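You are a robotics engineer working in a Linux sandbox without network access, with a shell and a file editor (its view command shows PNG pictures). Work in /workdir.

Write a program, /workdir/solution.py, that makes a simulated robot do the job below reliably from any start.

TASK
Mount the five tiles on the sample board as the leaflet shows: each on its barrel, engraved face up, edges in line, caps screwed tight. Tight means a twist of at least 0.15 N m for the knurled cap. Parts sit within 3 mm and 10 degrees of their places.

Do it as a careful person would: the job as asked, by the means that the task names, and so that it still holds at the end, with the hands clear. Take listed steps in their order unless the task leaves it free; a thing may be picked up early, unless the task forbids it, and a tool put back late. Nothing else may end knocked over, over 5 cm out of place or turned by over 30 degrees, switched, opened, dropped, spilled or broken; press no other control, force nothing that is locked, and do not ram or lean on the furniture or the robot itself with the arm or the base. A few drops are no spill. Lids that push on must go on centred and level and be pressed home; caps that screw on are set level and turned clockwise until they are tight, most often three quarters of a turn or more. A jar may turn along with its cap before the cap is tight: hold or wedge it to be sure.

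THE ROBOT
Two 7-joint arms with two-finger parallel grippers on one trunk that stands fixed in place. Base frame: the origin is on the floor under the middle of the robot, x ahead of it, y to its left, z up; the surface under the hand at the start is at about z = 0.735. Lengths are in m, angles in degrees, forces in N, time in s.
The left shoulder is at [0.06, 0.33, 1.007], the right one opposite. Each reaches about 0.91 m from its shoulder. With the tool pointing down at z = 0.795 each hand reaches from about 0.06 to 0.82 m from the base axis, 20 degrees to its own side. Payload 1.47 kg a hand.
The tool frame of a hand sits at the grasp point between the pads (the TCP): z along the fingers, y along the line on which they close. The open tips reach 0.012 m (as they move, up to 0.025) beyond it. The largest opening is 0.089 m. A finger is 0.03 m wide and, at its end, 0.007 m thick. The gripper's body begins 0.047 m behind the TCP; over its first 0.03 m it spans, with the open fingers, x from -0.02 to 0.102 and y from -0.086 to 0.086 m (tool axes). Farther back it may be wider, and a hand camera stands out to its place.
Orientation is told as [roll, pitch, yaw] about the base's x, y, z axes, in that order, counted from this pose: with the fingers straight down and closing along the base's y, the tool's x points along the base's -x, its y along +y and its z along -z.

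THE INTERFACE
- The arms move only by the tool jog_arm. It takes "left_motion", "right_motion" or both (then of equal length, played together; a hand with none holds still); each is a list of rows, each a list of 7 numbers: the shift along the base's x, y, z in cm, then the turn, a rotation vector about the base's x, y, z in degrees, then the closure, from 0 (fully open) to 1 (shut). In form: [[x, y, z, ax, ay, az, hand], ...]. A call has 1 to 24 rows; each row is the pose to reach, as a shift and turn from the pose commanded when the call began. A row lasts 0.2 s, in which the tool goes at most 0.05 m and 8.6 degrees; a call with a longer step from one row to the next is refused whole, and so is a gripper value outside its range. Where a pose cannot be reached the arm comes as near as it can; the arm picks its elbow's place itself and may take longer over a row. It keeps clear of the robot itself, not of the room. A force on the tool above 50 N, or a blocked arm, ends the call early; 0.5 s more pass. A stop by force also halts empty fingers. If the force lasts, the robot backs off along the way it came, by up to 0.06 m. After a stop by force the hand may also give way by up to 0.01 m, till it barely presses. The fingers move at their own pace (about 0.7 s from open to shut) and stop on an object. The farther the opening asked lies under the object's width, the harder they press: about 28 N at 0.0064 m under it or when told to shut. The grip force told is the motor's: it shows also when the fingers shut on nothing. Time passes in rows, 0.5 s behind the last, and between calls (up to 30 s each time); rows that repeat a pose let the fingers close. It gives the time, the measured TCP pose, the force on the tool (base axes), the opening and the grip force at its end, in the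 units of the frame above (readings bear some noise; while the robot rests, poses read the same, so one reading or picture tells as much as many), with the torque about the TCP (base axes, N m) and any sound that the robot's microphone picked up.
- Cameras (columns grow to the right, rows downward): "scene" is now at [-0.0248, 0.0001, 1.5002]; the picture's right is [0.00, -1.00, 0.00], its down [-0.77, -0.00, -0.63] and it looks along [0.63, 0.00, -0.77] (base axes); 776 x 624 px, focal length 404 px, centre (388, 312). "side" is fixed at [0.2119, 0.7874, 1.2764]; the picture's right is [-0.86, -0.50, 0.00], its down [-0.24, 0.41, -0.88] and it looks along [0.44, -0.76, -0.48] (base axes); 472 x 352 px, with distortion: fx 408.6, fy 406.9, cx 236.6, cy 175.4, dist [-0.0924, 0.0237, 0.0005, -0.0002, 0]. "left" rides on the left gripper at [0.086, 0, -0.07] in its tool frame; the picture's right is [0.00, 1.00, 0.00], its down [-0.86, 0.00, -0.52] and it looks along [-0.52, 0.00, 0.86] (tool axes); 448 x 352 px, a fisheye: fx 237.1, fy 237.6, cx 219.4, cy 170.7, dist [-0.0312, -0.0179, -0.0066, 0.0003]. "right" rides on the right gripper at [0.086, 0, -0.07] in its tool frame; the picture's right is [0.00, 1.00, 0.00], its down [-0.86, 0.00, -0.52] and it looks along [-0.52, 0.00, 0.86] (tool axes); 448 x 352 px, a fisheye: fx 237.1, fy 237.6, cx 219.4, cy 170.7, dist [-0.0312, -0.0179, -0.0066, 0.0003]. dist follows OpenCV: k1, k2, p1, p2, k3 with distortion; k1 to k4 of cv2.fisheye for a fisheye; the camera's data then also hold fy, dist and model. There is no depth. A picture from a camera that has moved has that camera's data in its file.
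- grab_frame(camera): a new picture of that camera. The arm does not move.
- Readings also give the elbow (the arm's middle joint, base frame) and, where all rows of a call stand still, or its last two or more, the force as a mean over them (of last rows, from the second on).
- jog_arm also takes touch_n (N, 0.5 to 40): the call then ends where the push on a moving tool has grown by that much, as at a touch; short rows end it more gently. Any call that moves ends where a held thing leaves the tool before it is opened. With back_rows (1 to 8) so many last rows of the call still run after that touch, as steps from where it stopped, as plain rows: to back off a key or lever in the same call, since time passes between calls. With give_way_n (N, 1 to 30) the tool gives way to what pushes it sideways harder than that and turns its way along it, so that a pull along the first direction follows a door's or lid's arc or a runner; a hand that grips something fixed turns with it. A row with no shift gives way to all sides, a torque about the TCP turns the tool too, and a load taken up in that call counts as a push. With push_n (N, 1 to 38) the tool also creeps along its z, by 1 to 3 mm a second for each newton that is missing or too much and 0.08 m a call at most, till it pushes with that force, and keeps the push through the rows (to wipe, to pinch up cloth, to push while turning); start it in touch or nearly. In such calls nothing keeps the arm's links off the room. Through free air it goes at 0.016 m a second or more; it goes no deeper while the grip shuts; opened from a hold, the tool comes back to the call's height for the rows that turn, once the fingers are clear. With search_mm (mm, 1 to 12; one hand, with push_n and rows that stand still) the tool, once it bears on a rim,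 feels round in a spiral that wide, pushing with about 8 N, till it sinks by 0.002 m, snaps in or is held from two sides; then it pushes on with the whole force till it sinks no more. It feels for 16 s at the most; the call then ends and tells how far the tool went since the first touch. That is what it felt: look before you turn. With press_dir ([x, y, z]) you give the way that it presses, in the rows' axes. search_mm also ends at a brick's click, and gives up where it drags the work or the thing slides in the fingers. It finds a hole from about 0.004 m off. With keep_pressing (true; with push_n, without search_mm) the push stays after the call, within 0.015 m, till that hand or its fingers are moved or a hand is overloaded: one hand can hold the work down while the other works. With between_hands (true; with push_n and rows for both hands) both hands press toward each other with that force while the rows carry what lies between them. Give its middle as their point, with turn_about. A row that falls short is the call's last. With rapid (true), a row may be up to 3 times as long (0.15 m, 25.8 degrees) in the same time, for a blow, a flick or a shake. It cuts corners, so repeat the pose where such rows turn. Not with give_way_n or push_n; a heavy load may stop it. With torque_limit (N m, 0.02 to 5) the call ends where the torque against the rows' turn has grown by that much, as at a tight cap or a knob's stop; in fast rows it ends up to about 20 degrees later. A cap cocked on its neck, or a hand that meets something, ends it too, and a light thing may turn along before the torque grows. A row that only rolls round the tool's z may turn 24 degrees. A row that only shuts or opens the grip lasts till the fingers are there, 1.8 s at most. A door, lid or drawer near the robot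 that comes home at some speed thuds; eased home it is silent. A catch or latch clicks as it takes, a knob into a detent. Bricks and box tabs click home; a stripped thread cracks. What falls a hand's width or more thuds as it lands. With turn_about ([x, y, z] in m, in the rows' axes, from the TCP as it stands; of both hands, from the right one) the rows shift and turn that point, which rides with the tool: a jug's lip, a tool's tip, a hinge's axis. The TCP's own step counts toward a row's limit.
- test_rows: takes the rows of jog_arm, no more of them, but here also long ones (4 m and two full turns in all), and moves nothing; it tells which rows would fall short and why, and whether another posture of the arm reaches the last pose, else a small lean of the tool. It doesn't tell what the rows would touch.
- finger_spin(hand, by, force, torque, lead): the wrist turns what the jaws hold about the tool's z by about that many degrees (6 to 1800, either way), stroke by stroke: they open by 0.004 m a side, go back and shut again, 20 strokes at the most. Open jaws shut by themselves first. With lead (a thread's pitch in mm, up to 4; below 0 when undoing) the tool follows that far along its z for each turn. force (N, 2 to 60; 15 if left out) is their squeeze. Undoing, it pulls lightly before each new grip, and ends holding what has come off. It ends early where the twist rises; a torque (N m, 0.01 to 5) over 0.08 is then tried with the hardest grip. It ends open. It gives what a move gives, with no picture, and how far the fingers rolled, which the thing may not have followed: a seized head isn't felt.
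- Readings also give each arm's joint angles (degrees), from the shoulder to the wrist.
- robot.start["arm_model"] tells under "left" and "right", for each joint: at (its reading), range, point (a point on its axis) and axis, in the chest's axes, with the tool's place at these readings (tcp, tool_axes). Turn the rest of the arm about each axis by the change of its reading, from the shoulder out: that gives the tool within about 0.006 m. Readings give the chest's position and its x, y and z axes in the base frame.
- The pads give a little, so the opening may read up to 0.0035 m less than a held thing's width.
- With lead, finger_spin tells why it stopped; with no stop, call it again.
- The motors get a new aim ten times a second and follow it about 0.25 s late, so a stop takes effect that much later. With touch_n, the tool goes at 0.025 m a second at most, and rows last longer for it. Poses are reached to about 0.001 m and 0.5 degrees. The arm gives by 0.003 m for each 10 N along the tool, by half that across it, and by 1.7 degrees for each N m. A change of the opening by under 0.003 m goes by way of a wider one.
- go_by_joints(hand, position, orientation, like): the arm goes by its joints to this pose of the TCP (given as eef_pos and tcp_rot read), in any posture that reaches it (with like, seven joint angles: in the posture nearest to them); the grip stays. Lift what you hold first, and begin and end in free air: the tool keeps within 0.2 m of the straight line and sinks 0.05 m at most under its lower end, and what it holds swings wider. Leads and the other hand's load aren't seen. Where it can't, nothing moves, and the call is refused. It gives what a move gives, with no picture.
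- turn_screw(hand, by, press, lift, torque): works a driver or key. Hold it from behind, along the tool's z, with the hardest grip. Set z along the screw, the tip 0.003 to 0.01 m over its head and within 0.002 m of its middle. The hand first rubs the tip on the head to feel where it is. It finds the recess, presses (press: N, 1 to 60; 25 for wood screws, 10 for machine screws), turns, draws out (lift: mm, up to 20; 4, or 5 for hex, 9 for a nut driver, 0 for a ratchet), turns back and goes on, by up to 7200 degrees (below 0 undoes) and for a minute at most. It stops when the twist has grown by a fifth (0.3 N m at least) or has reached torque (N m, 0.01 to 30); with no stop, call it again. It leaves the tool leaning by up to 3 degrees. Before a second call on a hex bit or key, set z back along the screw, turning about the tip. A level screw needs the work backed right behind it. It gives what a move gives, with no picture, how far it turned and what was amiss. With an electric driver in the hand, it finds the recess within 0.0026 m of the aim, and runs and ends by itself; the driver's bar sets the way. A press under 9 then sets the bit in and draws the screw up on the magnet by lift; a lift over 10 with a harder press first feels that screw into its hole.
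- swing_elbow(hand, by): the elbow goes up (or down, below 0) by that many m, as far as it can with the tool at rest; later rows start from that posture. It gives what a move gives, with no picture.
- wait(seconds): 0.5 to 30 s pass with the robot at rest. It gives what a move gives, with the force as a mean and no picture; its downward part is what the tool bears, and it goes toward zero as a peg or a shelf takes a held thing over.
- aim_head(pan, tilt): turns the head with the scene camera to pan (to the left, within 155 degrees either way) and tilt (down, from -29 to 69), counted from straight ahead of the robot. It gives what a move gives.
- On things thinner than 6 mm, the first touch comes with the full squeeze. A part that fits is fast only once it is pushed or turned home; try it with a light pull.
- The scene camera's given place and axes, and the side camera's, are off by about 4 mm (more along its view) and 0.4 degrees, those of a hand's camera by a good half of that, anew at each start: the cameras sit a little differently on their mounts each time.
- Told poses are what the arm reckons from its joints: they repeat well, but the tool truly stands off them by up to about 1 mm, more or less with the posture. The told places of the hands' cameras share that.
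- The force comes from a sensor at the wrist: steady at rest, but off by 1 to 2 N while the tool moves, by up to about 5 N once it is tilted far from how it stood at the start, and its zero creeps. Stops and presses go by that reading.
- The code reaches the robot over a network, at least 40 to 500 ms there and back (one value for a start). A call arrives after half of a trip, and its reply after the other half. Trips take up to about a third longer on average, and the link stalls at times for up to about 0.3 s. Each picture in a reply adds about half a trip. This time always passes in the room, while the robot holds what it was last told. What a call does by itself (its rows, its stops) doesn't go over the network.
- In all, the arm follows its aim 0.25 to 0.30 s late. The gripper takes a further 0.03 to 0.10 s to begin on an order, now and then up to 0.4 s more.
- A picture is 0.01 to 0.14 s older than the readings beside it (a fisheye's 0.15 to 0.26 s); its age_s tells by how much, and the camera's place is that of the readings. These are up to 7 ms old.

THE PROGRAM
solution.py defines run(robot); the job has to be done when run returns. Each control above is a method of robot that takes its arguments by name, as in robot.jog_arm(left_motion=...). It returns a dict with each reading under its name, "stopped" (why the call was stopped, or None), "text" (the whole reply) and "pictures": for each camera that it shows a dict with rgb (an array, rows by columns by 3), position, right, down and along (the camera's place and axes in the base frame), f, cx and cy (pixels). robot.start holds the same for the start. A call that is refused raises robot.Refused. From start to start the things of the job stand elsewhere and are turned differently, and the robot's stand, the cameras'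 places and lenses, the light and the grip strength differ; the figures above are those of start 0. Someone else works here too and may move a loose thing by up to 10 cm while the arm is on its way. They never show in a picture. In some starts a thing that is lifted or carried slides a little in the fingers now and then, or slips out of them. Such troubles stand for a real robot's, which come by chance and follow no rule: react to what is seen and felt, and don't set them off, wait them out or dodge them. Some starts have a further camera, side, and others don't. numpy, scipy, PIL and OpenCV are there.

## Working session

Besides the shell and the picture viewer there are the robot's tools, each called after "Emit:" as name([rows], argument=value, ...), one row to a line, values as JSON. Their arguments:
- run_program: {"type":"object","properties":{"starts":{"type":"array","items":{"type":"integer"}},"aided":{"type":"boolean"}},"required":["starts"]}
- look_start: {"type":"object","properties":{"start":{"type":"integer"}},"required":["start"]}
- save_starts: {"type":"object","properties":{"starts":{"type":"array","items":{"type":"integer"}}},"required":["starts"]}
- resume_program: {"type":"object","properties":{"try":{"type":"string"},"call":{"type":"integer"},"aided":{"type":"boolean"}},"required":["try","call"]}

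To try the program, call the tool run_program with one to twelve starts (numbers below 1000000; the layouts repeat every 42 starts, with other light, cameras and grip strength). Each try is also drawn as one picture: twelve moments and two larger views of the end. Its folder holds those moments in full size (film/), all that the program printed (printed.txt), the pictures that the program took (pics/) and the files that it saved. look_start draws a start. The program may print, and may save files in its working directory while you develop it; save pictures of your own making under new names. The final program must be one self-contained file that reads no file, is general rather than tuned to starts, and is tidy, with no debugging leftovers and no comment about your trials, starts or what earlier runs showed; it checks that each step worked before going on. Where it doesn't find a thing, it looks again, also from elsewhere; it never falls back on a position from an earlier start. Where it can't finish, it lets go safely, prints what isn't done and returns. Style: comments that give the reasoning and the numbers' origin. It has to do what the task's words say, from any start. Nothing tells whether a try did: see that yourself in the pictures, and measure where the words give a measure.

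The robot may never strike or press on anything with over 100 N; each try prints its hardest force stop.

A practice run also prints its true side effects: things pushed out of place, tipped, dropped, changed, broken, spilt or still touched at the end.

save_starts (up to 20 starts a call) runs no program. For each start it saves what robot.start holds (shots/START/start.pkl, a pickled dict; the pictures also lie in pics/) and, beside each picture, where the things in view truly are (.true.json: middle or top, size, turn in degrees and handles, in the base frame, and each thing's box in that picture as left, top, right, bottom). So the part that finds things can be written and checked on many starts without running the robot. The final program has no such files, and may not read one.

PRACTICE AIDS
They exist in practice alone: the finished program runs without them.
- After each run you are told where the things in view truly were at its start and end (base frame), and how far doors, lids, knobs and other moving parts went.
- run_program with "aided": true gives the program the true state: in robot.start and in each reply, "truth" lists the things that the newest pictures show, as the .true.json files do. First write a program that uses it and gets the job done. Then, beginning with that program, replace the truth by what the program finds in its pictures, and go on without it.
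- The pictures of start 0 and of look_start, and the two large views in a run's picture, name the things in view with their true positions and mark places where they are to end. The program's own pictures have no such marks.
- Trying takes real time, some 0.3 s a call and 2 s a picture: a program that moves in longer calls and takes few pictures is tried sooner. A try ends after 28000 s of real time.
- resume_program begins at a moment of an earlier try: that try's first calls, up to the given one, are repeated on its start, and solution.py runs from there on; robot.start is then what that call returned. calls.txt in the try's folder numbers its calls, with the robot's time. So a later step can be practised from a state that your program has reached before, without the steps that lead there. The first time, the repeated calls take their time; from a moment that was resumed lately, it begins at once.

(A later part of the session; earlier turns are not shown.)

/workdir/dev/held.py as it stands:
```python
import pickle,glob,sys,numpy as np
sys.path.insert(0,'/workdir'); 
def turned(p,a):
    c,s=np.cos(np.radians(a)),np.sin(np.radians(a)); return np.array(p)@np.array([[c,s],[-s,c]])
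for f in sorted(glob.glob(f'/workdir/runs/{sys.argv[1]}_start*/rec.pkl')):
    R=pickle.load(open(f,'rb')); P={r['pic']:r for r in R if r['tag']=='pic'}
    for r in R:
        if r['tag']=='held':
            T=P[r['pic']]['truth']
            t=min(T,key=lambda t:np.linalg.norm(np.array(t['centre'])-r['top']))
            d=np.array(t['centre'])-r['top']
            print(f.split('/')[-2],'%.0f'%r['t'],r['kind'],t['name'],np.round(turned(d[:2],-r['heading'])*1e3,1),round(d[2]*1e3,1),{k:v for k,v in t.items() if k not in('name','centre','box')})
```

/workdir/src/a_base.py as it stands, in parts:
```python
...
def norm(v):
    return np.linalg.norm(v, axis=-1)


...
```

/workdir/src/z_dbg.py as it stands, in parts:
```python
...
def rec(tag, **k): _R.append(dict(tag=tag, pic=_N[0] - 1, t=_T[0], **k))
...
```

Emit:
run_program(starts=[86,88,89,92,93,94,97,101,106,109,112,115], aided=true)

```text
start 86: the program ran to its end; ended at 950 s after 553 calls; force stops 0; side effects: none; picture: runs/016_start86/film.png
truly, at the start (base frame, m): grey sample board middle [0.647, 0.161, 0.763], turned -85.0 degrees; short barrel middle [0.459, 0.63, 0.742], turned 156.0 degrees; white tile middle [0.478, 0.119, 0.739], turned -9.0 degrees; tall barrel middle [0.68, 0.551, 0.749], turned -18.0 degrees; red tile middle [0.467, 0.281, 0.739], turned -119.0 degrees; short barrel middle [0.413, 0.018, 0.742], turned 65.0 degrees; beige tile middle [0.54, -0.122, 0.739], turned 118.0 degrees; tall barrel middle [0.463, -0.332, 0.749], turned 175.0 degrees; teal tile middle [0.485, 0.402, 0.739], turned -134.0 degrees; short barrel middle [0.511, 0.015, 0.742], turned -179.0 degrees; black tile middle [0.666, -0.237, 0.739], turned 55.0 degrees; knurled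 cap middle [0.373, 0.217, 0.742], turned -57.0 degrees; knurled cap middle [0.47, 0.484, 0.742], turned -97.0 degrees; knurled cap middle [0.393, 0.115, 0.742], turned 73.0 degrees; knurled cap middle [0.452, -0.225, 0.742], turned -156.0 degrees; knurled cap middle [0.491, -0.389, 0.742], turned 76.0 degrees
truly, at the end (base frame, m): grey sample board middle [0.646, 0.16, 0.763], turned -85.0 degrees; short barrel middle [0.647, 0.035, 0.756], turned 125.0 degrees; white tile middle [0.626, 0.282, 0.767], turned -25.0 degrees; tall barrel middle [0.667, 0.224, 0.763], turned -33.0 degrees; red tile middle [0.667, 0.224, 0.781], turned -145.0 degrees; short barrel middle [0.626, 0.283, 0.756], turned 112.0 degrees; beige tile middle [0.637, 0.159, 0.767], turned 155.0 degrees; tall barrel middle [0.678, 0.101, 0.763], turned -109.0 degrees; teal tile middle [0.678, 0.1, 0.781], turned -145.0 degrees; short barrel middle [0.637, 0.158, 0.756], turned -138.0 degrees; black tile middle [0.647, 0.035, 0.767], turned 121.0 degrees; knurled cap middle [0.667, 0.224, 0.792], turned -50.0 degrees; knurled cap middle [0.626, 0.282, 0.778], turned -138.0 degrees; knurled cap middle [0.637, 0.159, 0.778], turned 87.0 degrees; knurled cap middle [0.648, 0.035, 0.778], turned -121.0 degrees; knurled cap middle [0.678, 0.1, 0.792], turned 125.0 degrees

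start 88: the program ran to its end; ended at 575 s after 359 calls; force stops 0; side effects: hex cap is still touched; picture: runs/016_start88/film.png
truly, at the start (base frame, m): grey sample board middle [0.631, 0.012, 0.763], turned 177.0 degrees; short barrel middle [0.65, 0.348, 0.742], turned -101.0 degrees; white tile middle [0.645, 0.436, 0.739], turned 60.0 degrees; tall barrel middle [0.765, 0.191, 0.749], turned -132.0 degrees; red tile middle [0.536, 0.358, 0.739], turned -124.0 degrees; short barrel middle [0.531, -0.362, 0.742], turned 127.0 degrees; beige tile middle [0.658, -0.198, 0.739], turned 93.0 degrees; tall barrel middle [0.807, -0.29, 0.749], turned -34.0 degrees; teal tile middle [0.636, 0.208, 0.739], turned -102.0 degrees; short barrel middle [0.631, -0.264, 0.742], turned -177.0 degrees; black tile middle [0.869, -0.386, 0.739], turned -120.0 degrees; knurled cap middle [0.795, 0.267, 0.742], turned -94.0 degrees; knurled cap middle [0.69, 0.574, 0.742], turned -155.0 degrees; knurled cap middle [0.575, -0.202, 0.742], turned 53.0 degrees; knurled cap middle [0.582, -0.456, 0.742], turned -74.0 degrees; knurled cap middle [0.75, -0.249, 0.742], turned 1.0 degrees
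truly, at the end (base frame, m): grey sample board middle [0.634, 0.011, 0.763], turned 177.0 degrees; short barrel middle [0.634, 0.02, 0.756], turned 163.0 degrees; white tile middle [0.758, 0.013, 0.767], turned -2.0 degrees; tall barrel middle [0.57, -0.013, 0.763], turned 147.0 degrees; red tile middle [0.694, -0.019, 0.781], turned -126.0 degrees; short barrel middle [0.51, 0.026, 0.756], turned -141.0 degrees; beige tile middle [0.634, 0.02, 0.767], turned 116.0 degrees; tall barrel middle [0.694, -0.019, 0.763], turned 41.0 degrees; teal tile middle [0.57, -0.013, 0.781], turned -123.0 degrees; short barrel middle [0.758, 0.014, 0.756], turned 161.0 degrees; black tile middle [0.511, 0.026, 0.767], turned -3.0 degrees; knurled cap middle [0.795, 0.267, 0.742], turned -94.0 degrees; knurled cap middle [0.69, 0.574, 0.742], turned -155.0 degrees; knurled cap middle [0.251, 0.514, 0.978], turned -169.0 degrees; knurled cap middle [0.582, -0.456, 0.742], turned -74.0 degrees; knurled cap middle [0.75, -0.249, 0.742], turned 1.0 degrees

start 89: the program ran to its end; ended at 926 s after 566 calls; force stops 0; side effects: none; picture: runs/016_start89/film.png
truly, at the start (base frame, m): grey sample board middle [0.589, 0.154, 0.763], turned -85.0 degrees; short barrel middle [0.552, 0.374, 0.742], turned 17.0 degrees; white tile middle [0.734, 0.173, 0.739], turned 95.0 degrees; tall barrel middle [0.47, 0.459, 0.749], turned 23.0 degrees; red tile middle [0.779, 0.428, 0.739], turned 134.0 degrees; short barrel middle [0.447, 0.059, 0.742], turned 66.0 degrees; beige tile middle [0.524, -0.288, 0.739], turned -104.0 degrees; tall barrel middle [0.71, -0.04, 0.749], turned 37.0 degrees; teal tile middle [0.621, 0.463, 0.739], turned 101.0 degrees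; short barrel middle [0.601, -0.205, 0.742], turned -129.0 degrees; black tile middle [0.48, -0.095, 0.739], turned 39.0 degrees; knurled cap middle [0.621, 0.621, 0.742], turned 63.0 degrees; knurled cap middle [0.717, 0.249, 0.742], turned 13.0 degrees; knurled cap middle [0.783, 0.11, 0.742], turned -178.0 degrees; knurled cap middle [0.758, -0.17, 0.742], turned 90.0 degrees; knurled cap middle [0.698, -0.163, 0.742], turned 123.0 degrees
truly, at the end (base frame, m): grey sample board middle [0.586, 0.152, 0.763], turned -85.0 degrees; short barrel middle [0.566, 0.275, 0.756], turned 17.0 degrees; white tile middle [0.566, 0.275, 0.767], turned 95.0 degrees; tall barrel middle [0.606, 0.217, 0.763], turned 11.0 degrees; red tile middle [0.607, 0.216, 0.781], turned 95.0 degrees; short barrel middle [0.577, 0.151, 0.756], turned 108.0 degrees; beige tile middle [0.577, 0.151, 0.767], turned -85.0 degrees; tall barrel middle [0.618, 0.093, 0.763], turned 18.0 degrees; teal tile middle [0.618, 0.093, 0.781], turned 35.0 degrees; short barrel middle [0.588, 0.028, 0.756], turned -136.0 degrees; black tile middle [0.588, 0.028, 0.767], turned 34.0 degrees; knurled cap middle [0.577, 0.151, 0.778], turned 16.0 degrees; knurled cap middle [0.565, 0.275, 0.778], turned 0.0 degrees; knurled cap middle [0.618, 0.093, 0.792], turned 123.0 degrees; knurled cap middle [0.607, 0.216, 0.792], turned 116.0 degrees; knurled cap middle [0.588, 0.028, 0.778], turned 87.0 degrees

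start 92: the program ran to its end; ended at 1098 s after 805 calls; force stops 0; side effects: none; picture: runs/016_start92/film.png
truly, at the start (base frame, m): grey sample board middle [0.674, 0.119, 0.763], turned 92.0 degrees; short barrel middle [0.809, 0.537, 0.742], turned 41.0 degrees; white tile middle [0.591, 0.498, 0.739], turned -178.0 degrees; tall barrel middle [0.585, 0.367, 0.749], turned -134.0 degrees; red tile middle [0.753, 0.461, 0.739], turned -173.0 degrees; short barrel middle [0.618, -0.331, 0.742], turned -3.0 degrees; beige tile middle [0.63, -0.185, 0.739], turned 16.0 degrees; tall barrel middle [0.786, 0.061, 0.749], turned -48.0 degrees; teal tile middle [0.502, 0.414, 0.739], turned 44.0 degrees; short barrel middle [0.657, -0.267, 0.742], turned 158.0 degrees; black tile middle [0.758, -0.272, 0.739], turned 164.0 degrees; knurled cap middle [0.478, 0.543, 0.742], turned 43.0 degrees; knurled cap middle [0.643, 0.654, 0.742], turned 90.0 degrees; knurled cap middle [0.808, -0.14, 0.742], turned -16.0 degrees; knurled cap middle [0.525, 0.131, 0.742], turned 59.0 degrees; knurled cap middle [0.485, -0.073, 0.742], turned -174.0 degrees
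truly, at the end (base frame, m): grey sample board middle [0.671, 0.119, 0.763], turned 92.0 degrees; short barrel middle [0.679, 0.119, 0.756], turned 27.0 degrees; white tile middle [0.684, -0.005, 0.767], turned 152.0 degrees; tall barrel middle [0.646, 0.056, 0.763], turned -136.0 degrees; red tile middle [0.646, 0.055, 0.781], turned 152.0 degrees; short barrel middle [0.675, 0.243, 0.756], turned 64.0 degrees; beige tile middle [0.68, 0.119, 0.767], turned 32.0 degrees; tall barrel middle [0.642, 0.18, 0.763], turned -14.0 degrees; teal tile middle [0.641, 0.18, 0.781], turned 32.0 degrees; short barrel middle [0.685, -0.005, 0.756], turned 155.0 degrees; black tile middle [0.674, 0.243, 0.767], turned -148.0 degrees; knurled cap middle [0.675, 0.243, 0.778], turned -1.0 degrees; knurled cap middle [0.646, 0.056, 0.792], turned 47.0 degrees; knurled cap middle [0.641, 0.18, 0.792], turned 48.0 degrees; knurled cap middle [0.684, -0.005, 0.778], turned 77.0 degrees; knurled cap middle [0.68, 0.119, 0.778], turned -148.0 degrees

start 93: the program ran to its end; ended at 571 s after 388 calls; force stops 0; side effects: hex cap is still touched; picture: runs/016_start93/film.png
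truly, at the start (base frame, m): grey sample board middle [0.62, 0.053, 0.763], turned -8.0 degrees; short barrel middle [0.592, 0.444, 0.742], turned -86.0 degrees; white tile middle [0.602, 0.206, 0.739], turned -17.0 degrees; tall barrel middle [0.561, 0.516, 0.749], turned -152.0 degrees; red tile middle [0.655, 0.329, 0.739], turned -144.0 degrees; short barrel middle [0.626, -0.078, 0.742], turned -133.0 degrees; beige tile middle [0.682, -0.438, 0.739], turned 115.0 degrees; tall barrel middle [0.642, -0.156, 0.749], turned 23.0 degrees; teal tile middle [0.48, 0.246, 0.739], turned 44.0 degrees; short barrel middle [0.536, -0.245, 0.742], turned -2.0 degrees; black tile middle [0.775, -0.086, 0.739], turned 7.0 degrees; knurled cap middle [0.527, 0.401, 0.742], turned 77.0 degrees; knurled cap middle [0.649, 0.543, 0.742], turned -155.0 degrees; knurled cap middle [0.559, -0.304, 0.742], turned 117.0 degrees; knurled cap middle [0.756, -0.192, 0.742], turned -31.0 degrees; knurled cap middle [0.842, -0.179, 0.742], turned 112.0 degrees
truly, at the end (base frame, m): grey sample board middle [0.62, 0.053, 0.763], turned -8.0 degrees; short barrel middle [0.618, 0.044, 0.756], turned 160.0 degrees; white tile middle [0.495, 0.062, 0.767], turned -68.0 degrees; tall barrel middle [0.562, 0.089, 0.763], turned 90.0 degrees; red tile middle [0.562, 0.089, 0.781], turned 172.0 degrees; short barrel middle [0.495, 0.062, 0.756], turned 163.0 degrees; beige tile middle [0.619, 0.044, 0.767], turned 172.0 degrees; tall barrel middle [0.685, 0.071, 0.763], turned -29.0 degrees; teal tile middle [0.685, 0.07, 0.781], turned -7.0 degrees; short barrel middle [0.741, 0.026, 0.756], turned -19.0 degrees; black tile middle [0.741, 0.026, 0.767], turned -68.0 degrees; knurled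 cap middle [0.496, 0.062, 0.778], turned 136.0 degrees; knurled cap middle [0.618, 0.044, 0.778], turned -112.0 degrees; knurled cap middle [0.559, -0.304, 0.742], turned 117.0 degrees; knurled cap middle [0.25, 0.513, 0.976], turned 104.0 degrees; knurled cap middle [0.842, -0.179, 0.742], turned 112.0 degrees

start 94: the program ran to its end; ended at 1004 s after 654 calls; force stops 0; side effects: none; picture: runs/016_start94/film.png
truly, at the start (base frame, m): grey sample board middle [0.721, 0.171, 0.763], turned -93.0 degrees; short barrel middle [0.568, 0.365, 0.742], turned -41.0 degrees; white tile middle [0.657, 0.528, 0.739], turned -120.0 degrees; tall barrel middle [0.559, 0.042, 0.749], turned -158.0 degrees; red tile middle [0.737, 0.427, 0.739], turned 146.0 degrees; short barrel middle [0.506, -0.131, 0.742], turned 128.0 degrees; beige tile middle [0.718, -0.105, 0.739], turned 91.0 degrees; tall barrel middle [0.577, -0.155, 0.749], turned 12.0 degrees; teal tile middle [0.556, 0.241, 0.739], turned -153.0 degrees; short barrel middle [0.68, -0.329, 0.742], turned 49.0 degrees; black tile middle [0.746, -0.247, 0.739], turned 129.0 degrees; knurled cap middle [0.597, 0.317, 0.742], turned -17.0 degrees; knurled cap middle [0.678, 0.605, 0.742], turned 86.0 degrees; knurled cap middle [0.787, -0.134, 0.742], turned -95.0 degrees; knurled cap middle [0.587, 0.141, 0.742], turned -99.0 degrees; knurled cap middle [0.569, -0.221, 0.742], turned -128.0 degrees
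truly, at the end (base frame, m): grey sample board middle [0.718, 0.171, 0.763], turned -93.0 degrees; short barrel middle [0.714, 0.296, 0.756], turned -47.0 degrees; white tile middle [0.715, 0.295, 0.767], turned -153.0 degrees; tall barrel middle [0.748, 0.232, 0.763], turned -130.0 degrees; red tile middle [0.748, 0.231, 0.781], turned 87.0 degrees; short barrel middle [0.709, 0.171, 0.756], turned 171.0 degrees; beige tile middle [0.709, 0.171, 0.767], turned 87.0 degrees; tall barrel middle [0.742, 0.108, 0.763], turned 52.0 degrees; teal tile middle [0.742, 0.108, 0.781], turned -152.0 degrees; short barrel middle [0.703, 0.047, 0.756], turned 106.0 degrees; black tile middle [0.703, 0.048, 0.767], turned 88.0 degrees; knurled cap middle [0.715, 0.295, 0.778], turned -36.0 degrees; knurled cap middle [0.703, 0.048, 0.778], turned 43.0 degrees; knurled cap middle [0.748, 0.232, 0.792], turned -70.0 degrees; knurled cap middle [0.709, 0.171, 0.778], turned -98.0 degrees; knurled cap middle [0.742, 0.108, 0.792], turned -98.0 degrees

start 97: the program ran to its end; ended at 887 s after 545 calls; force stops 0; side effects: none; picture: runs/016_start97/film.png
truly, at the start (base frame, m): grey sample board middle [0.54, 0.145, 0.763], turned -88.0 degrees; short barrel middle [0.421, 0.376, 0.742], turned 157.0 degrees; white tile middle [0.526, 0.408, 0.739], turned 137.0 degrees; tall barrel middle [0.426, 0.311, 0.749], turned -64.0 degrees; red tile middle [0.653, 0.419, 0.739], turned -158.0 degrees; short barrel middle [0.483, -0.209, 0.742], turned 41.0 degrees; beige tile middle [0.703, -0.219, 0.739], turned -28.0 degrees; tall barrel middle [0.421, -0.214, 0.749], turned 165.0 degrees; teal tile middle [0.483, 0.621, 0.739], turned -154.0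 degrees; short barrel middle [0.375, -0.085, 0.742], turned 100.0 degrees; black tile middle [0.544, -0.117, 0.739], turned 73.0 degrees; knurled cap middle [0.661, 0.289, 0.742], turned 56.0 degrees; knurled cap middle [0.794, 0.377, 0.742], turned 11.0 degrees; knurled cap middle [0.409, 0.172, 0.742], turned 92.0 degrees; knurled cap middle [0.724, -0.053, 0.742], turned -22.0 degrees; knurled cap middle [0.62, -0.224, 0.742], turned -97.0 degrees
truly, at the end (base frame, m): grey sample board middle [0.539, 0.146, 0.763], turned -88.0 degrees; short barrel middle [0.526, 0.27, 0.756], turned 152.0 degrees; white tile middle [0.526, 0.269, 0.767], turned 92.0 degrees; tall barrel middle [0.564, 0.209, 0.763], turned -59.0 degrees; red tile middle [0.564, 0.209, 0.781], turned 151.0 degrees; short barrel middle [0.535, 0.021, 0.756], turned 95.0 degrees; beige tile middle [0.53, 0.145, 0.767], turned -28.0 degrees; tall barrel middle [0.568, 0.084, 0.763], turned -142.0 degrees; teal tile middle [0.568, 0.085, 0.781], turned 152.0 degrees; short barrel middle [0.53, 0.145, 0.756], turned 156.0 degrees; black tile middle [0.535, 0.022, 0.767], turned 92.0 degrees; knurled cap middle [0.526, 0.269, 0.778], turned 20.0 degrees; knurled cap middle [0.568, 0.085, 0.792], turned -8.0 degrees; knurled cap middle [0.53, 0.145, 0.778], turned 77.0 degrees; knurled cap middle [0.564, 0.209, 0.792], turned -39.0 degrees; knurled cap middle [0.535, 0.021, 0.778], turned -128.0 degrees

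start 101: the program ran to its end; ended at 847 s after 566 calls; force stops 0; side effects: none; picture: runs/016_start101/film.png
truly, at the start (base frame, m): grey sample board middle [0.503, 0.252, 0.763], turned 90.0 degrees; short barrel middle [0.648, 0.291, 0.742], turned 91.0 degrees; white tile middle [0.504, 0.483, 0.739], turned -139.0 degrees; tall barrel middle [0.603, 0.412, 0.749], turned 70.0 degrees; red tile middle [0.816, 0.434, 0.739], turned -75.0 degrees; short barrel middle [0.559, -0.157, 0.742], turned 110.0 degrees; beige tile middle [0.649, -0.144, 0.739], turned -51.0 degrees; tall barrel middle [0.708, 0.212, 0.749], turned -62.0 degrees; teal tile middle [0.484, 0.652, 0.739], turned -110.0 degrees; short barrel middle [0.503, -0.06, 0.742], turned 95.0 degrees; black tile middle [0.668, 0.001, 0.739], turned 154.0 degrees; knurled cap middle [0.636, 0.467, 0.742], turned 70.0 degrees; knurled cap middle [0.5, 0.573, 0.742], turned -140.0 degrees; knurled cap middle [0.579, -0.056, 0.742], turned 60.0 degrees; knurled cap middle [0.645, 0.093, 0.742], turned 179.0 degrees; knurled cap middle [0.476, -0.272, 0.742], turned 69.0 degrees
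truly, at the end (base frame, m): grey sample board middle [0.503, 0.252, 0.763], turned 91.0 degrees; short barrel middle [0.511, 0.376, 0.756], turned 95.0 degrees; white tile middle [0.513, 0.128, 0.767], turned 150.0 degrees; tall barrel middle [0.475, 0.314, 0.763], turned 62.0 degrees; red tile middle [0.476, 0.19, 0.781], turned -90.0 degrees; short barrel middle [0.512, 0.252, 0.756], turned 154.0 degrees; beige tile middle [0.511, 0.252, 0.767], turned -30.0 degrees; tall barrel middle [0.476, 0.19, 0.763], turned -51.0 degrees; teal tile middle [0.475, 0.314, 0.781], turned -148.0 degrees; short barrel middle [0.513, 0.128, 0.756], turned 132.0 degrees; black tile middle [0.511, 0.377, 0.767], turned -151.0 degrees; knurled cap middle [0.512, 0.252, 0.778], turned 39.0 degrees; knurled cap middle [0.51, 0.376, 0.778], turned 174.0 degrees; knurled cap middle [0.476, 0.19, 0.792], turned 78.0 degrees; knurled cap middle [0.513, 0.128, 0.778], turned 173.0 degrees; knurled cap middle [0.475, 0.314, 0.792], turned 116.0 degrees

start 106: the program ran to its end; ended at 769 s after 533 calls; force stops 0; side effects: none; picture: runs/016_start106/film.png
truly, at the start (base frame, m): grey sample board middle [0.608, 0.203, 0.763], turned -90.0 degrees; short barrel middle [0.684, 0.609, 0.742], turned 69.0 degrees; white tile middle [0.735, 0.27, 0.739], turned 120.0 degrees; tall barrel middle [0.451, 0.34, 0.749], turned -144.0 degrees; red tile middle [0.466, 0.505, 0.739], turned -60.0 degrees; short barrel middle [0.439, -0.211, 0.742], turned -141.0 degrees; beige tile middle [0.734, 0.042, 0.739], turned -165.0 degrees; tall barrel middle [0.53, -0.178, 0.749], turned -140.0 degrees; teal tile middle [0.684, 0.52, 0.739], turned 174.0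 degrees; short barrel middle [0.55, -0.017, 0.742], turned -111.0 degrees; black tile middle [0.531, -0.089, 0.739], turned -164.0 degrees; knurled cap middle [0.384, 0.459, 0.742], turned -56.0 degrees; knurled cap middle [0.654, 0.446, 0.742], turned 80.0 degrees; knurled cap middle [0.717, -0.086, 0.742], turned -70.0 degrees; knurled cap middle [0.457, 0.233, 0.742], turned 169.0 degrees; knurled cap middle [0.472, 0.061, 0.742], turned -115.0 degrees
truly, at the end (base frame, m): grey sample board middle [0.602, 0.203, 0.763], turned -88.0 degrees; short barrel middle [0.589, 0.326, 0.756], turned 47.0 degrees; white tile middle [0.589, 0.326, 0.767], turned 31.0 degrees; tall barrel middle [0.626, 0.265, 0.763], turned -138.0 degrees; red tile middle [0.626, 0.265, 0.781], turned -89.0 degrees; short barrel middle [0.598, 0.078, 0.756], turned -84.0 degrees; beige tile middle [0.593, 0.202, 0.767], turned -149.0 degrees; tall barrel middle [0.631, 0.141, 0.763], turned -91.0 degrees; teal tile middle [0.631, 0.141, 0.781], turned 152.0 degrees; short barrel middle [0.593, 0.202, 0.756], turned -74.0 degrees; black tile middle [0.597, 0.078, 0.767], turned -148.0 degrees; knurled cap middle [0.384, 0.459, 0.742], turned -56.0 degrees; knurled cap middle [0.589, 0.326, 0.778], turned 48.0 degrees; knurled cap middle [0.627, 0.265, 0.792], turned -52.0 degrees; knurled cap middle [0.593, 0.202, 0.778], turned 163.0 degrees; knurled cap middle [0.597, 0.078, 0.778], turned -103.0 degrees

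start 109: the program ran to its end; ended at 1254 s after 626 calls; force stops 0; side effects: none; picture: runs/016_start109/film.png
truly, at the start (base frame, m): grey sample board middle [0.649, 0.145, 0.763], turned -164.0 degrees; short barrel middle [0.609, 0.538, 0.742], turned -15.0 degrees; white tile middle [0.738, 0.703, 0.739], turned -108.0 degrees; tall barrel middle [0.569, 0.371, 0.749], turned -59.0 degrees; red tile middle [0.727, 0.455, 0.739], turned 96.0 degrees; short barrel middle [0.573, -0.121, 0.742], turned 56.0 degrees; beige tile middle [0.66, -0.163, 0.739], turned 29.0 degrees; tall barrel middle [0.796, -0.135, 0.749], turned 109.0 degrees; teal tile middle [0.529, 0.58, 0.739], turned 81.0 degrees; short barrel middle [0.523, -0.167, 0.742], turned -114.0 degrees; black tile middle [0.89, -0.237, 0.739], turned 170.0 degrees; knurled cap middle [0.734, 0.316, 0.742], turned -133.0 degrees; knurled cap middle [0.521, 0.326, 0.742], turned 54.0 degrees; knurled cap middle [0.803, -0.242, 0.742], turned 22.0 degrees; knurled cap middle [0.485, -0.03, 0.742], turned 57.0 degrees; knurled cap middle [0.546, -0.281, 0.742], turned -141.0 degrees
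truly, at the end (base frame, m): grey sample board middle [0.647, 0.145, 0.763], turned -164.0 degrees; short barrel middle [0.525, 0.119, 0.756], turned -111.0 degrees; white tile middle [0.763, 0.188, 0.767], turned -164.0 degrees; tall barrel middle [0.714, 0.136, 0.763], turned -138.0 degrees; red tile middle [0.714, 0.136, 0.781], turned 16.0 degrees; short barrel middle [0.764, 0.189, 0.756], turned 44.0 degrees; beige tile middle [0.644, 0.153, 0.767], turned 16.0 degrees; tall barrel middle [0.595, 0.102, 0.763], turned -159.0 degrees; teal tile middle [0.595, 0.102, 0.781], turned 17.0 degrees; short barrel middle [0.644, 0.153, 0.756], turned -141.0 degrees; black tile middle [0.525, 0.119, 0.767], turned -104.0 degrees; knurled cap middle [0.763, 0.189, 0.778], turned 132.0 degrees; knurled cap middle [0.644, 0.154, 0.778], turned -45.0 degrees; knurled cap middle [0.714, 0.137, 0.792], turned -26.0 degrees; knurled cap middle [0.525, 0.119, 0.778], turned 0.0 degrees; knurled cap middle [0.595, 0.102, 0.792], turned -62.0 degrees

start 112: the program ran to its end; ended at 1245 s after 673 calls; force stops 0; side effects: none; picture: runs/016_start112/film.png
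truly, at the start (base frame, m): grey sample board middle [0.647, 0.063, 0.763], turned -6.0 degrees; short barrel middle [0.519, 0.522, 0.742], turned 122.0 degrees; white tile middle [0.788, 0.223, 0.739], turned 45.0 degrees; tall barrel middle [0.621, 0.233, 0.749], turned 49.0 degrees; red tile middle [0.762, 0.398, 0.739], turned 62.0 degrees; short barrel middle [0.7, -0.216, 0.742], turned -148.0 degrees; beige tile middle [0.702, -0.316, 0.739], turned 154.0 degrees; tall barrel middle [0.467, -0.231, 0.749], turned -33.0 degrees; teal tile middle [0.691, 0.205, 0.739], turned 80.0 degrees; short barrel middle [0.81, -0.135, 0.742], turned -74.0 degrees; black tile middle [0.613, -0.194, 0.739], turned 53.0 degrees; knurled cap middle [0.588, 0.487, 0.742], turned -149.0 degrees; knurled cap middle [0.632, 0.421, 0.742], turned 75.0 degrees; knurled cap middle [0.771, -0.417, 0.742], turned -67.0 degrees; knurled cap middle [0.512, -0.069, 0.742], turned 59.0 degrees; knurled cap middle [0.619, -0.11, 0.742], turned -23.0 degrees
truly, at the end (base frame, m): grey sample board middle [0.646, 0.065, 0.763], turned -6.0 degrees; short barrel middle [0.522, 0.069, 0.756], turned 6.0 degrees; white tile middle [0.522, 0.069, 0.767], turned -5.0 degrees; tall barrel middle [0.587, 0.098, 0.763], turned -37.0 degrees; red tile middle [0.587, 0.098, 0.781], turned -7.0 degrees; short barrel middle [0.645, 0.056, 0.756], turned -75.0 degrees; beige tile middle [0.646, 0.057, 0.767], turned -126.0 degrees; tall barrel middle [0.711, 0.086, 0.763], turned -75.0 degrees; teal tile middle [0.711, 0.086, 0.781], turned 54.0 degrees; short barrel middle [0.769, 0.044, 0.756], turned -91.0 degrees; black tile middle [0.769, 0.044, 0.767], turned 114.0 degrees; knurled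 cap middle [0.769, 0.044, 0.778], turned 95.0 degrees; knurled cap middle [0.645, 0.056, 0.778], turned 129.0 degrees; knurled cap middle [0.587, 0.098, 0.792], turned 1.0 degrees; knurled cap middle [0.522, 0.069, 0.778], turned 162.0 degrees; knurled cap middle [0.711, 0.086, 0.792], turned 75.0 degrees

start 115: the program ran to its end; ended at 945 s after 568 calls; force stops 0; side effects: none; picture: runs/016_start115/film.png
truly, at the start (base frame, m): grey sample board middle [0.594, 0.018, 0.763], turned 21.0 degrees; short barrel middle [0.533, 0.285, 0.742], turned 19.0 degrees; white tile middle [0.752, 0.297, 0.739], turned -10.0 degrees; tall barrel middle [0.595, 0.204, 0.749], turned 27.0 degrees; red tile middle [0.747, 0.408, 0.739], turned -120.0 degrees; short barrel middle [0.515, -0.416, 0.742], turned -149.0 degrees; beige tile middle [0.651, -0.19, 0.739], turned -155.0 degrees; tall barrel middle [0.736, -0.151, 0.749], turned -16.0 degrees; teal tile middle [0.682, 0.54, 0.739], turned -89.0 degrees; short barrel middle [0.877, -0.235, 0.742], turned 118.0 degrees; black tile middle [0.414, -0.355, 0.739], turned -138.0 degrees; knurled cap middle [0.607, 0.451, 0.742], turned -63.0 degrees; knurled cap middle [0.467, 0.221, 0.742], turned 52.0 degrees; knurled cap middle [0.514, -0.261, 0.742], turned -33.0 degrees; knurled cap middle [0.526, -0.182, 0.742], turned 141.0 degrees; knurled cap middle [0.777, -0.347, 0.742], turned 13.0 degrees
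truly, at the end (base frame, m): grey sample board middle [0.592, 0.018, 0.763], turned 22.0 degrees; short barrel middle [0.48, -0.037, 0.756], turned -45.0 degrees; white tile middle [0.48, -0.036, 0.767], turned -38.0 degrees; tall barrel middle [0.525, 0.02, 0.763], turned -27.0 degrees; red tile middle [0.525, 0.02, 0.781], turned -158.0 degrees; short barrel middle [0.595, 0.01, 0.756], turned -25.0 degrees; beige tile middle [0.595, 0.01, 0.767], turned -99.0 degrees; tall barrel middle [0.64, 0.066, 0.763], turned 88.0 degrees; teal tile middle [0.64, 0.066, 0.781], turned -158.0 degrees; short barrel middle [0.711, 0.055, 0.756], turned 103.0 degrees; black tile middle [0.711, 0.055, 0.767], turned -99.0 degrees; knurled cap middle [0.71, 0.055, 0.778], turned -166.0 degrees; knurled cap middle [0.595, 0.009, 0.778], turned -24.0 degrees; knurled cap middle [0.524, 0.02, 0.792], turned 45.0 degrees; knurled cap middle [0.48, -0.036, 0.778], turned 99.0 degrees; knurled cap middle [0.64, 0.066, 0.792], turned 101.0 degrees
```

```bash
cd /workdir; for d in runs/016_start*; do echo == $d; grep -h -i 'setback\|DROP\|Traceback\|Error:\|^done\|TIGHT\|failed' $d/printed.txt | grep -v 'hover' | cut -c1-330; done; python3 dev/held.py 016 > /tmp/held.txt; wc -l /tmp/held.txt
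```

```text
== runs/016_start101
setback: the fingers did not close on the short barrel
439.8 TIGHT white 1444 [0.1001 0.0601 0.0401 -0.0701 0.0599 0.1199 0.1897 0.1899]
532.2 TIGHT beige 1452 [0.0902 0.0801 0.0600 0.0303 0.1002 0.1503 0.2203 0.2000]
624.5 TIGHT black 1446 [0.1100 0.0801 0.0600 0.0200 0.1100 0.1499 0.2400 0.1798]
723.0 TIGHT red 1455 [0.2100 0.1400 0.1601 0.1100 0.0800 0.0900 0.0600 0.0201 0.1000 0.1999]
837.0 TIGHT teal 1447 [0.0999 0.1799 0.2203]
done 15 of 15
== runs/016_start106
setback: the fingers did not close on the white
406.4 TIGHT white 1446 [0.1102 0.0702 0.0103 0.1102 0.2201 0.2802]
491.5 TIGHT beige 1441 [0.0001 0.0700 0.1300 0.1801 0.2404]
577.9 TIGHT black 1447 [0.1502 0.1198 0.0400 0.0800 0.0401 0.0899 0.1199 0.2204 0.2099]
700.5 TIGHT red 1444 [0.1499 0.1500 0.1000 0.0599 0.0600 0.1298 0.1495 0.2199 0.2199]
setback: no cap is to be seen
setback: no cap is to be seen
setback: no cap is to be seen
setback: no cap is to be seen
done 14 of 15
== runs/016_start109
736.3 TIGHT white 1440 [0.1977 0.1996]
850.2 TIGHT beige 1452 [0.2300 0.2401]
967.9 TIGHT black 1442 [0.0799 0.0099 0.1100 0.1400 0.2204 0.2402]
1118.8 TIGHT red 1450 [0.0999 0.0600 0.0700 0.1599 0.1699 0.2098]
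1242.1 TIGHT teal 1455 [0.0700 0.0395 0.0399 0.1400 0.1797 0.2500]
done 15 of 15
== runs/016_start112
545.4 TIGHT white 1450 [0.2299 0.1100 0.1300 0.1099 0.0797 0.0298 0.0898 0.1199 0.2201]
646.1 TIGHT beige 1446 [0.2100 0.2600]
868.2 TIGHT black 1464 [0.1274 0.0912 0.0961 0.0613 0.0184 0.0820 0.1569 0.1923 0.2021]
1009.1 TIGHT red 1445 [0.0601 0.0600 0.0701 0.1201 0.2102 0.2098]
setback: the left arm fell short
setback: the left arm fell short
setback: the left arm fell short
1232.9 TIGHT teal 1439 [0.2301 0.2101]
done 15 of 15
== runs/016_start115
514.3 TIGHT white 1447 [0.0996 0.0694 0.0390 0.1597 0.1895 0.2199]
614.9 TIGHT beige 1439 [0.2196 0.1599 0.1298 0.1000 0.0895 0.0798 0.0196 0.0797 0.1798]
717.2 TIGHT black 1446 [0.3000 0.1996]
821.5 TIGHT red 1443 [0.1905 0.1701]
935.3 TIGHT teal 1448 [0.2099 0.1800]
done 15 of 15
== runs/016_start86
484.6 TIGHT white 1442 [0.1705 0.0801 0.1001 0.0401 0.0794 0.1492 0.2398]
584.6 TIGHT beige 1449 [0.1706 0.1204 0.0901 0.0700 0.1000 0.1398 0.2096]
686.6 TIGHT black 1450 [0.0900 0.1602 0.1899 0.2199]
setback: the fingers did not close on the cap
801.9 TIGHT red 1442 [0.1301 0.0900 0.0801 0.0501 0.1501 0.2004 0.2801]
938.0 TIGHT teal 1444 [0.0900 0.0300 0.1300 0.1900 0.2700]
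done 15 of 15
== runs/016_start88
setback: the fingers did not close on the black
setback: the black has slipped out of the fingers
387.0 DROP black [0.4930 -0.0218] ((short barrel, (0.632, 0.021, 0.756), 0), (tall barrel, (0.568, -0.012, 0.763), 0), (short barrel, (0.508, 0.026, 0.756), 0), (beige tile, (0.632, 0.021, 0.767), 0), (black tile, (0.470, -0.074, 0.746), 16))
Traceback (most recent call last):
IndexError: list index out of range
done 11 of 15
== runs/016_start89
475.9 TIGHT white 1444 [0.2098 0.1697]
572.1 TIGHT beige 1437 [0.2200 0.2101]
674.3 TIGHT black 1447 [0.0404 0.1404 0.1805 0.2403]
791.3 TIGHT red 1450 [0.2100 0.2300]
912.5 TIGHT teal 1441 [0.0801 0.0801 0.2101 0.1998]
done 15 of 15
== runs/016_start92
518.3 NOT TIGHT white 1447 [0.1093 0.0789 0.0701 0.0495 -0.0298 0.0567 0.0055 0.1961 0.1464 0.1057 0.1072 0.0769 0.0784 0.0592]
542.2 NOT TIGHT white 1591 [0.0800 0.1098 0.0901 0.0800 0.0500 0.0303 0.1101 0.1701 0.1400 0.1200 0.1100 0.1200 0.0900 0.0801]
561.9 TIGHT white 1738 [0.1201 0.1000 0.1001 0.0600 0.0500 0.0601 0.1201 0.1700 0.1601 0.1801]
659.5 NOT TIGHT beige 1458 [0.0501 0.0301 0.0402 0.1103 0.1601 0.1803 0.1601 0.1001 0.1299 0.1001 0.0802 0.0403 0.0001 0.0801]
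683.8 NOT TIGHT beige 1594 [0.0803 0.0604 0.0104 0.0702 0.1302 0.1702 0.1502 0.1601 0.1401 0.1001 0.0901 0.0401 0.0300 -0.0006]
701.2 TIGHT beige 1728 [0.0701 0.0598 0.0299 0.0298 0.0804 0.1907 0.1799]
798.0 NOT TIGHT black 1464 [0.1500 0.0799 0.1100 0.1100 0.0500 0.0501 0.0400 0.0501 0.1001 0.2001 0.1401 0.1301 0.1001 0.1004]
812.9 TIGHT black 1678 [0.1800 0.1802]
906.5 TIGHT red 1455 [0.0899 0.0898 0.0500 0.0298 -0.0103 0.0697 0.1400 0.1700 0.1703]
1027.4 NOT TIGHT teal 1480 [0.1400 0.1101 0.0901 0.0802 0.0400 0.0401 -0.0399 0.0799 0.1502 0.1800 0.1400 0.1301 0.0701 0.0699]
1050.4 NOT TIGHT teal 1630 [0.1803 0.1501 0.0702 0.1001 0.0602 0.0703 0.0101 0.0402 0.1198 0.1602 0.1399 0.1300 0.1101 0.1002]
1073.8 NOT TIGHT teal 1784 [0.1705 0.1099 0.1207 0.1102 0.0794 0.0599 0.0401 -0.0003 0.0600 0.1602 0.1602 0.1500 0.1403 0.1095]
1088.5 TIGHT teal 1995 [0.2100 0.1900]
done 15 of 15
== runs/016_start93
429.6 TIGHT white 1460 [0.0998 0.0796 0.0597 0.0098 0.0714 0.1307 0.2093 0.2007]
515.4 TIGHT beige 1447 [0.2201 0.1998]
Traceback (most recent call last):
IndexError: list index out of range
done 13 of 15
== runs/016_start94
483.0 TIGHT white 1444 [0.0102 0.1005 0.1302 0.1905 0.1403 0.1404 0.1399 0.0907 0.0900 0.0703 0.0504 0.0306 0.1205 0.1794]
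575.8 TIGHT beige 1474 [0.1800 0.1501 0.1400 0.1000 0.0700 0.0501 0.0200 0.0700 0.1300 0.1801]
671.6 TIGHT black 1443 [0.1401 0.1298 0.1404 0.0805 0.0701 0.0507 0.0509 0.1302 0.1905 0.2005]
801.2 TIGHT red 1445 [0.0801 0.0800 0.1500 0.1599 0.1298 0.1003 0.1204 0.0910 0.1002 0.0402 0.0204 0.1001 0.1802 0.1802]
996.0 TIGHT teal 1436 [0.0802 0.0801 0.0400 0.0400 0.0999 0.1400 0.1702 0.1701]
done 15 of 15
== runs/016_start97
setback: the fingers did not close on the tall barrel
433.5 TIGHT white 1445 [0.0295 0.1199 0.1903 0.2402]
525.0 TIGHT beige 1447 [0.2310 0.2208]
633.1 TIGHT black 1446 [0.1905 0.1104 0.1203 0.0501 0.0502 0.0904 0.1702]
758.5 TIGHT red 1445 [0.1611 0.2619 0.2113]
876.8 TIGHT teal 1446 [0.1289 0.0994 0.0696 0.0588 0.1497 0.2483 0.2401]
done 15 of 15
622 /tmp/held.txt
```

```bash
cd /workdir; cat > dev/held.py <<'E'
import pickle,glob,sys,numpy as np
def turned(p,a):
    c,s=np.cos(np.radians(a)),np.sin(np.radians(a)); return np.array(p)@np.array([[c,s],[-s,c]])
H={'short barrel':.014,'tall barrel':.028,'cap':.014}
E=[]
for f in sorted(glob.glob(f'/workdir/runs/{sys.argv[1]}_start*/rec.pkl')):
    R=pickle.load(open(f,'rb')); P={r['pic']:r for r in R if r['tag']=='pic'}
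    for r in R:
        if r['tag']=='held':
            T=P[r['pic']]['truth']; c=r['top']-[0,0,H.get(r['kind'],.008)/2]
            t=min(T,key=lambda t:np.linalg.norm(np.array(t['centre'])-c))
            d=np.array(t['centre'])-c; e=np.r_[turned(d[:2],-r['heading']),d[2]]*1e3; E.append(np.r_[e,t['tilt']])
            if abs(e).max()>2.2 or t['tilt']>3: print(f.split('/')[-2],'%.0f'%r['t'],r['pic'],r['kind'],'|',t['name'],np.round(e,1),'tilt',t['tilt'],'z %.3f'%r['tcp'][2],'w',r['width'],'lean %.0f'%np.degrees(np.arcsin(r['axes'][2,0])))
E=np.array(E); print(len(E),np.median(E,0),np.percentile(abs(E),90,axis=0))
E
python3 dev/held.py 016; for s in 88 93; do grep -A14 Traceback runs/016_start$s/printed.txt | cut -c1-200;  grep -B8 Traceback runs/016_start$s/printed.txt | cut -c1-260; done
```

```text
016_start101 172 36 tall barrel | tall barrel [ 2.4 -0.2  0.9] tilt 1 z 0.835 w 0.0241 lean -0
016_start101 227 46 beige | beige tile [ 2.7 -0.1  0.2] tilt 1 z 0.836 w 0.0539 lean -0
016_start101 317 61 red | red tile [ 2.5 -0.7  0. ] tilt 0 z 0.759 w 0.0539 lean 0
016_start101 321 63 red | red tile [ 2.2 -0.9  0.4] tilt 0 z 0.865 w 0.0539 lean -0
016_start101 362 72 cap | knurled cap [ 2.2 -0.5  2.5] tilt 0 z 0.834 w 0.0217 lean 0
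016_start109 298 47 white | white tile [2.4 0.2 0. ] tilt 0 z 0.762 w 0.054 lean 18
016_start109 324 51 white | white tile [ 2.5 -0.2  0.2] tilt 1 z 0.835 w 0.054 lean 3
016_start109 328 52 white | white tile [ 2.4 -0.1 -0.2] tilt 1 z 0.865 w 0.054 lean 3
016_start115 158 30 short barrel | short barrel [1.4 2.5 2.2] tilt 0 z 0.835 w 0.0236 lean 0
016_start88 424 73 black | black tile [ 1.6 -0.7  7. ] tilt 16 z 0.762 w 0.0544 lean 12
016_start88 425 74 black | black tile [ 1.5 -0.4  7.8] tilt 16 z 0.836 w 0.0544 lean 12
016_start97 778 92 cap | knurled cap [0.7 0.3 2.6] tilt 1 z 0.834 w 0.0212 lean 30
622 [ 5.77892355e-01 -4.69696645e-02  6.66652595e-05  0.00000000e+00] [1.60405429 0.85037501 0.79836927 1.        ]
Traceback (most recent call last):
  File "solution.py", line 990, in run
    job.mount(*step)
    ~~~~~~~~~^^^^^^^
  File "solution.py", line 950, in mount
    self.screw(arm, stud, lean)
    ~~~~~~~~~~^^^^^^^^^^^^^^^^^
  File "solution.py", line 923, in screw
    stopped = roll(low - before, (before - low) / 360 * PITCH, torque_limit=0.1)
  File "solution.py", line 905, in roll
    return arm.jog([[0, 0, -sink * t, 0, 0, angle * t] for t in np.arange(1, count + 1) / count], **options)
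           ~~~~~~~^^^^^^^^^^^^^^^^^^^^^^^^^^^^^^^^^^^^^^^^^^^^^^^^^^^^^^^^^^^^^^^^^^^^^^^^^^^^^^^^^^^^^^^^^^
  File "solution.py", line 464, in jog
    self.aim = self.aim + rows[-1][:3]
                          ~~~~^^^^
554.2 track [-0.1005 0.5121 0.0046] raised 0.272 129 1.000 [0.2209 0.1351]
   . 555.7 l jog 2 {} [0.7574 0.0221 0.8249] h-83 l30.2 w0.0216 F [0.2, -0.4, -0.3] Mz 0.02 J7 -61.7 
   . 557.1 l jog 3 {} [0.7565 0.0217 0.8127] h-83 l30.2 w0.0216 F [0.0, -0.1, 0.2] Mz 0.04 J7 -62.0 
557.1 hover error [0.0787 0.2291 0.0822]
   . 559.5 l jog 7 {'touch_n': 6} [0.7567 0.0210 0.8070] h-83 l30.2 w0.0216 F [0.2, -0.6, -0.9] Mz 0.02 J7 -62.3 stopped in row 7 (left hand): the force on the tool changed by as much as was asked; the commanded pose now lies on the row's line, as far along as
559.5 INSERT cap white 0 sink 1.598 err [0.2787 -0.4709] [0.2000 -0.6000 -0.9000]
   . 568.2 l jog 3 {'push_n': 5, 'search_mm': 4, 'press_dir': [0, 0, -1]} [0.7556 0.0225 0.8042] h-84 l30.5 w0.0212 F [-0.2, -0.2, 0.2] Mz -0.01 J7 -64.2 stopped in row 3 (left hand): it sank and bears again, or is held from two sides; the commanded pose is no
568.2 SEARCH sink 4.369 err [-0.8213 1.0291] relative [-1.1265 -0.6816]
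Traceback (most recent call last):
Traceback (most recent call last):
  File "solution.py", line 990, in run
    job.mount(*step)
    ~~~~~~~~~^^^^^^^
  File "solution.py", line 950, in mount
    self.screw(arm, stud, lean)
    ~~~~~~~~~~^^^^^^^^^^^^^^^^^
  File "solution.py", line 923, in screw
    stopped = roll(low - before, (before - low) / 360 * PITCH, torque_limit=0.1)
  File "solution.py", line 905, in roll
    return arm.jog([[0, 0, -sink * t, 0, 0, angle * t] for t in np.arange(1, count + 1) / count], **options)
           ~~~~~~~^^^^^^^^^^^^^^^^^^^^^^^^^^^^^^^^^^^^^^^^^^^^^^^^^^^^^^^^^^^^^^^^^^^^^^^^^^^^^^^^^^^^^^^^^^
  File "solution.py", line 464, in jog
    self.aim = self.aim + rows[-1][:3]
                          ~~~~^^^^
559.5 held cap offset [-10.03 0.00 29.76] shift [0.4002 0.0328] score 0.388 agree 0.812 48 grown -0.035 w 0.021
559.5 track [1.41 0.36 0.01] raised -0.023 137 0.985 [0.2215 0.1565]
   . 561.6 l jog 2 {} [0.7388 0.0278 0.8254] h-88 l17.8 w0.0215 F [0.0, 0.2, -0.2] Mz -0.01 J7 -58.3 
   . 562.8 l jog 3 {} [0.7388 0.0276 0.8134] h-88 l17.8 w0.0215 F [0.3, 0.5, -0.1] Mz -0.02 J7 -58.3 
562.8 hover error [0.0643 0.6206 -0.0024]
   . 565.0 l jog 7 {'touch_n': 6} [0.7384 0.0270 0.8066] h-88 l17.8 w0.0215 F [-0.2, 0.5, -0.2] Mz -0.04 J7 -58.3 stopped in row 7 (left hand): the force on the tool changed by as much as was asked; the commanded pose now lies on the row's line, as far along a
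565.0 INSERT cap black 0 sink 2.801 err [-0.3357 0.0206] [-0.2000 0.5000 -0.2000]
Traceback (most recent call last):
```

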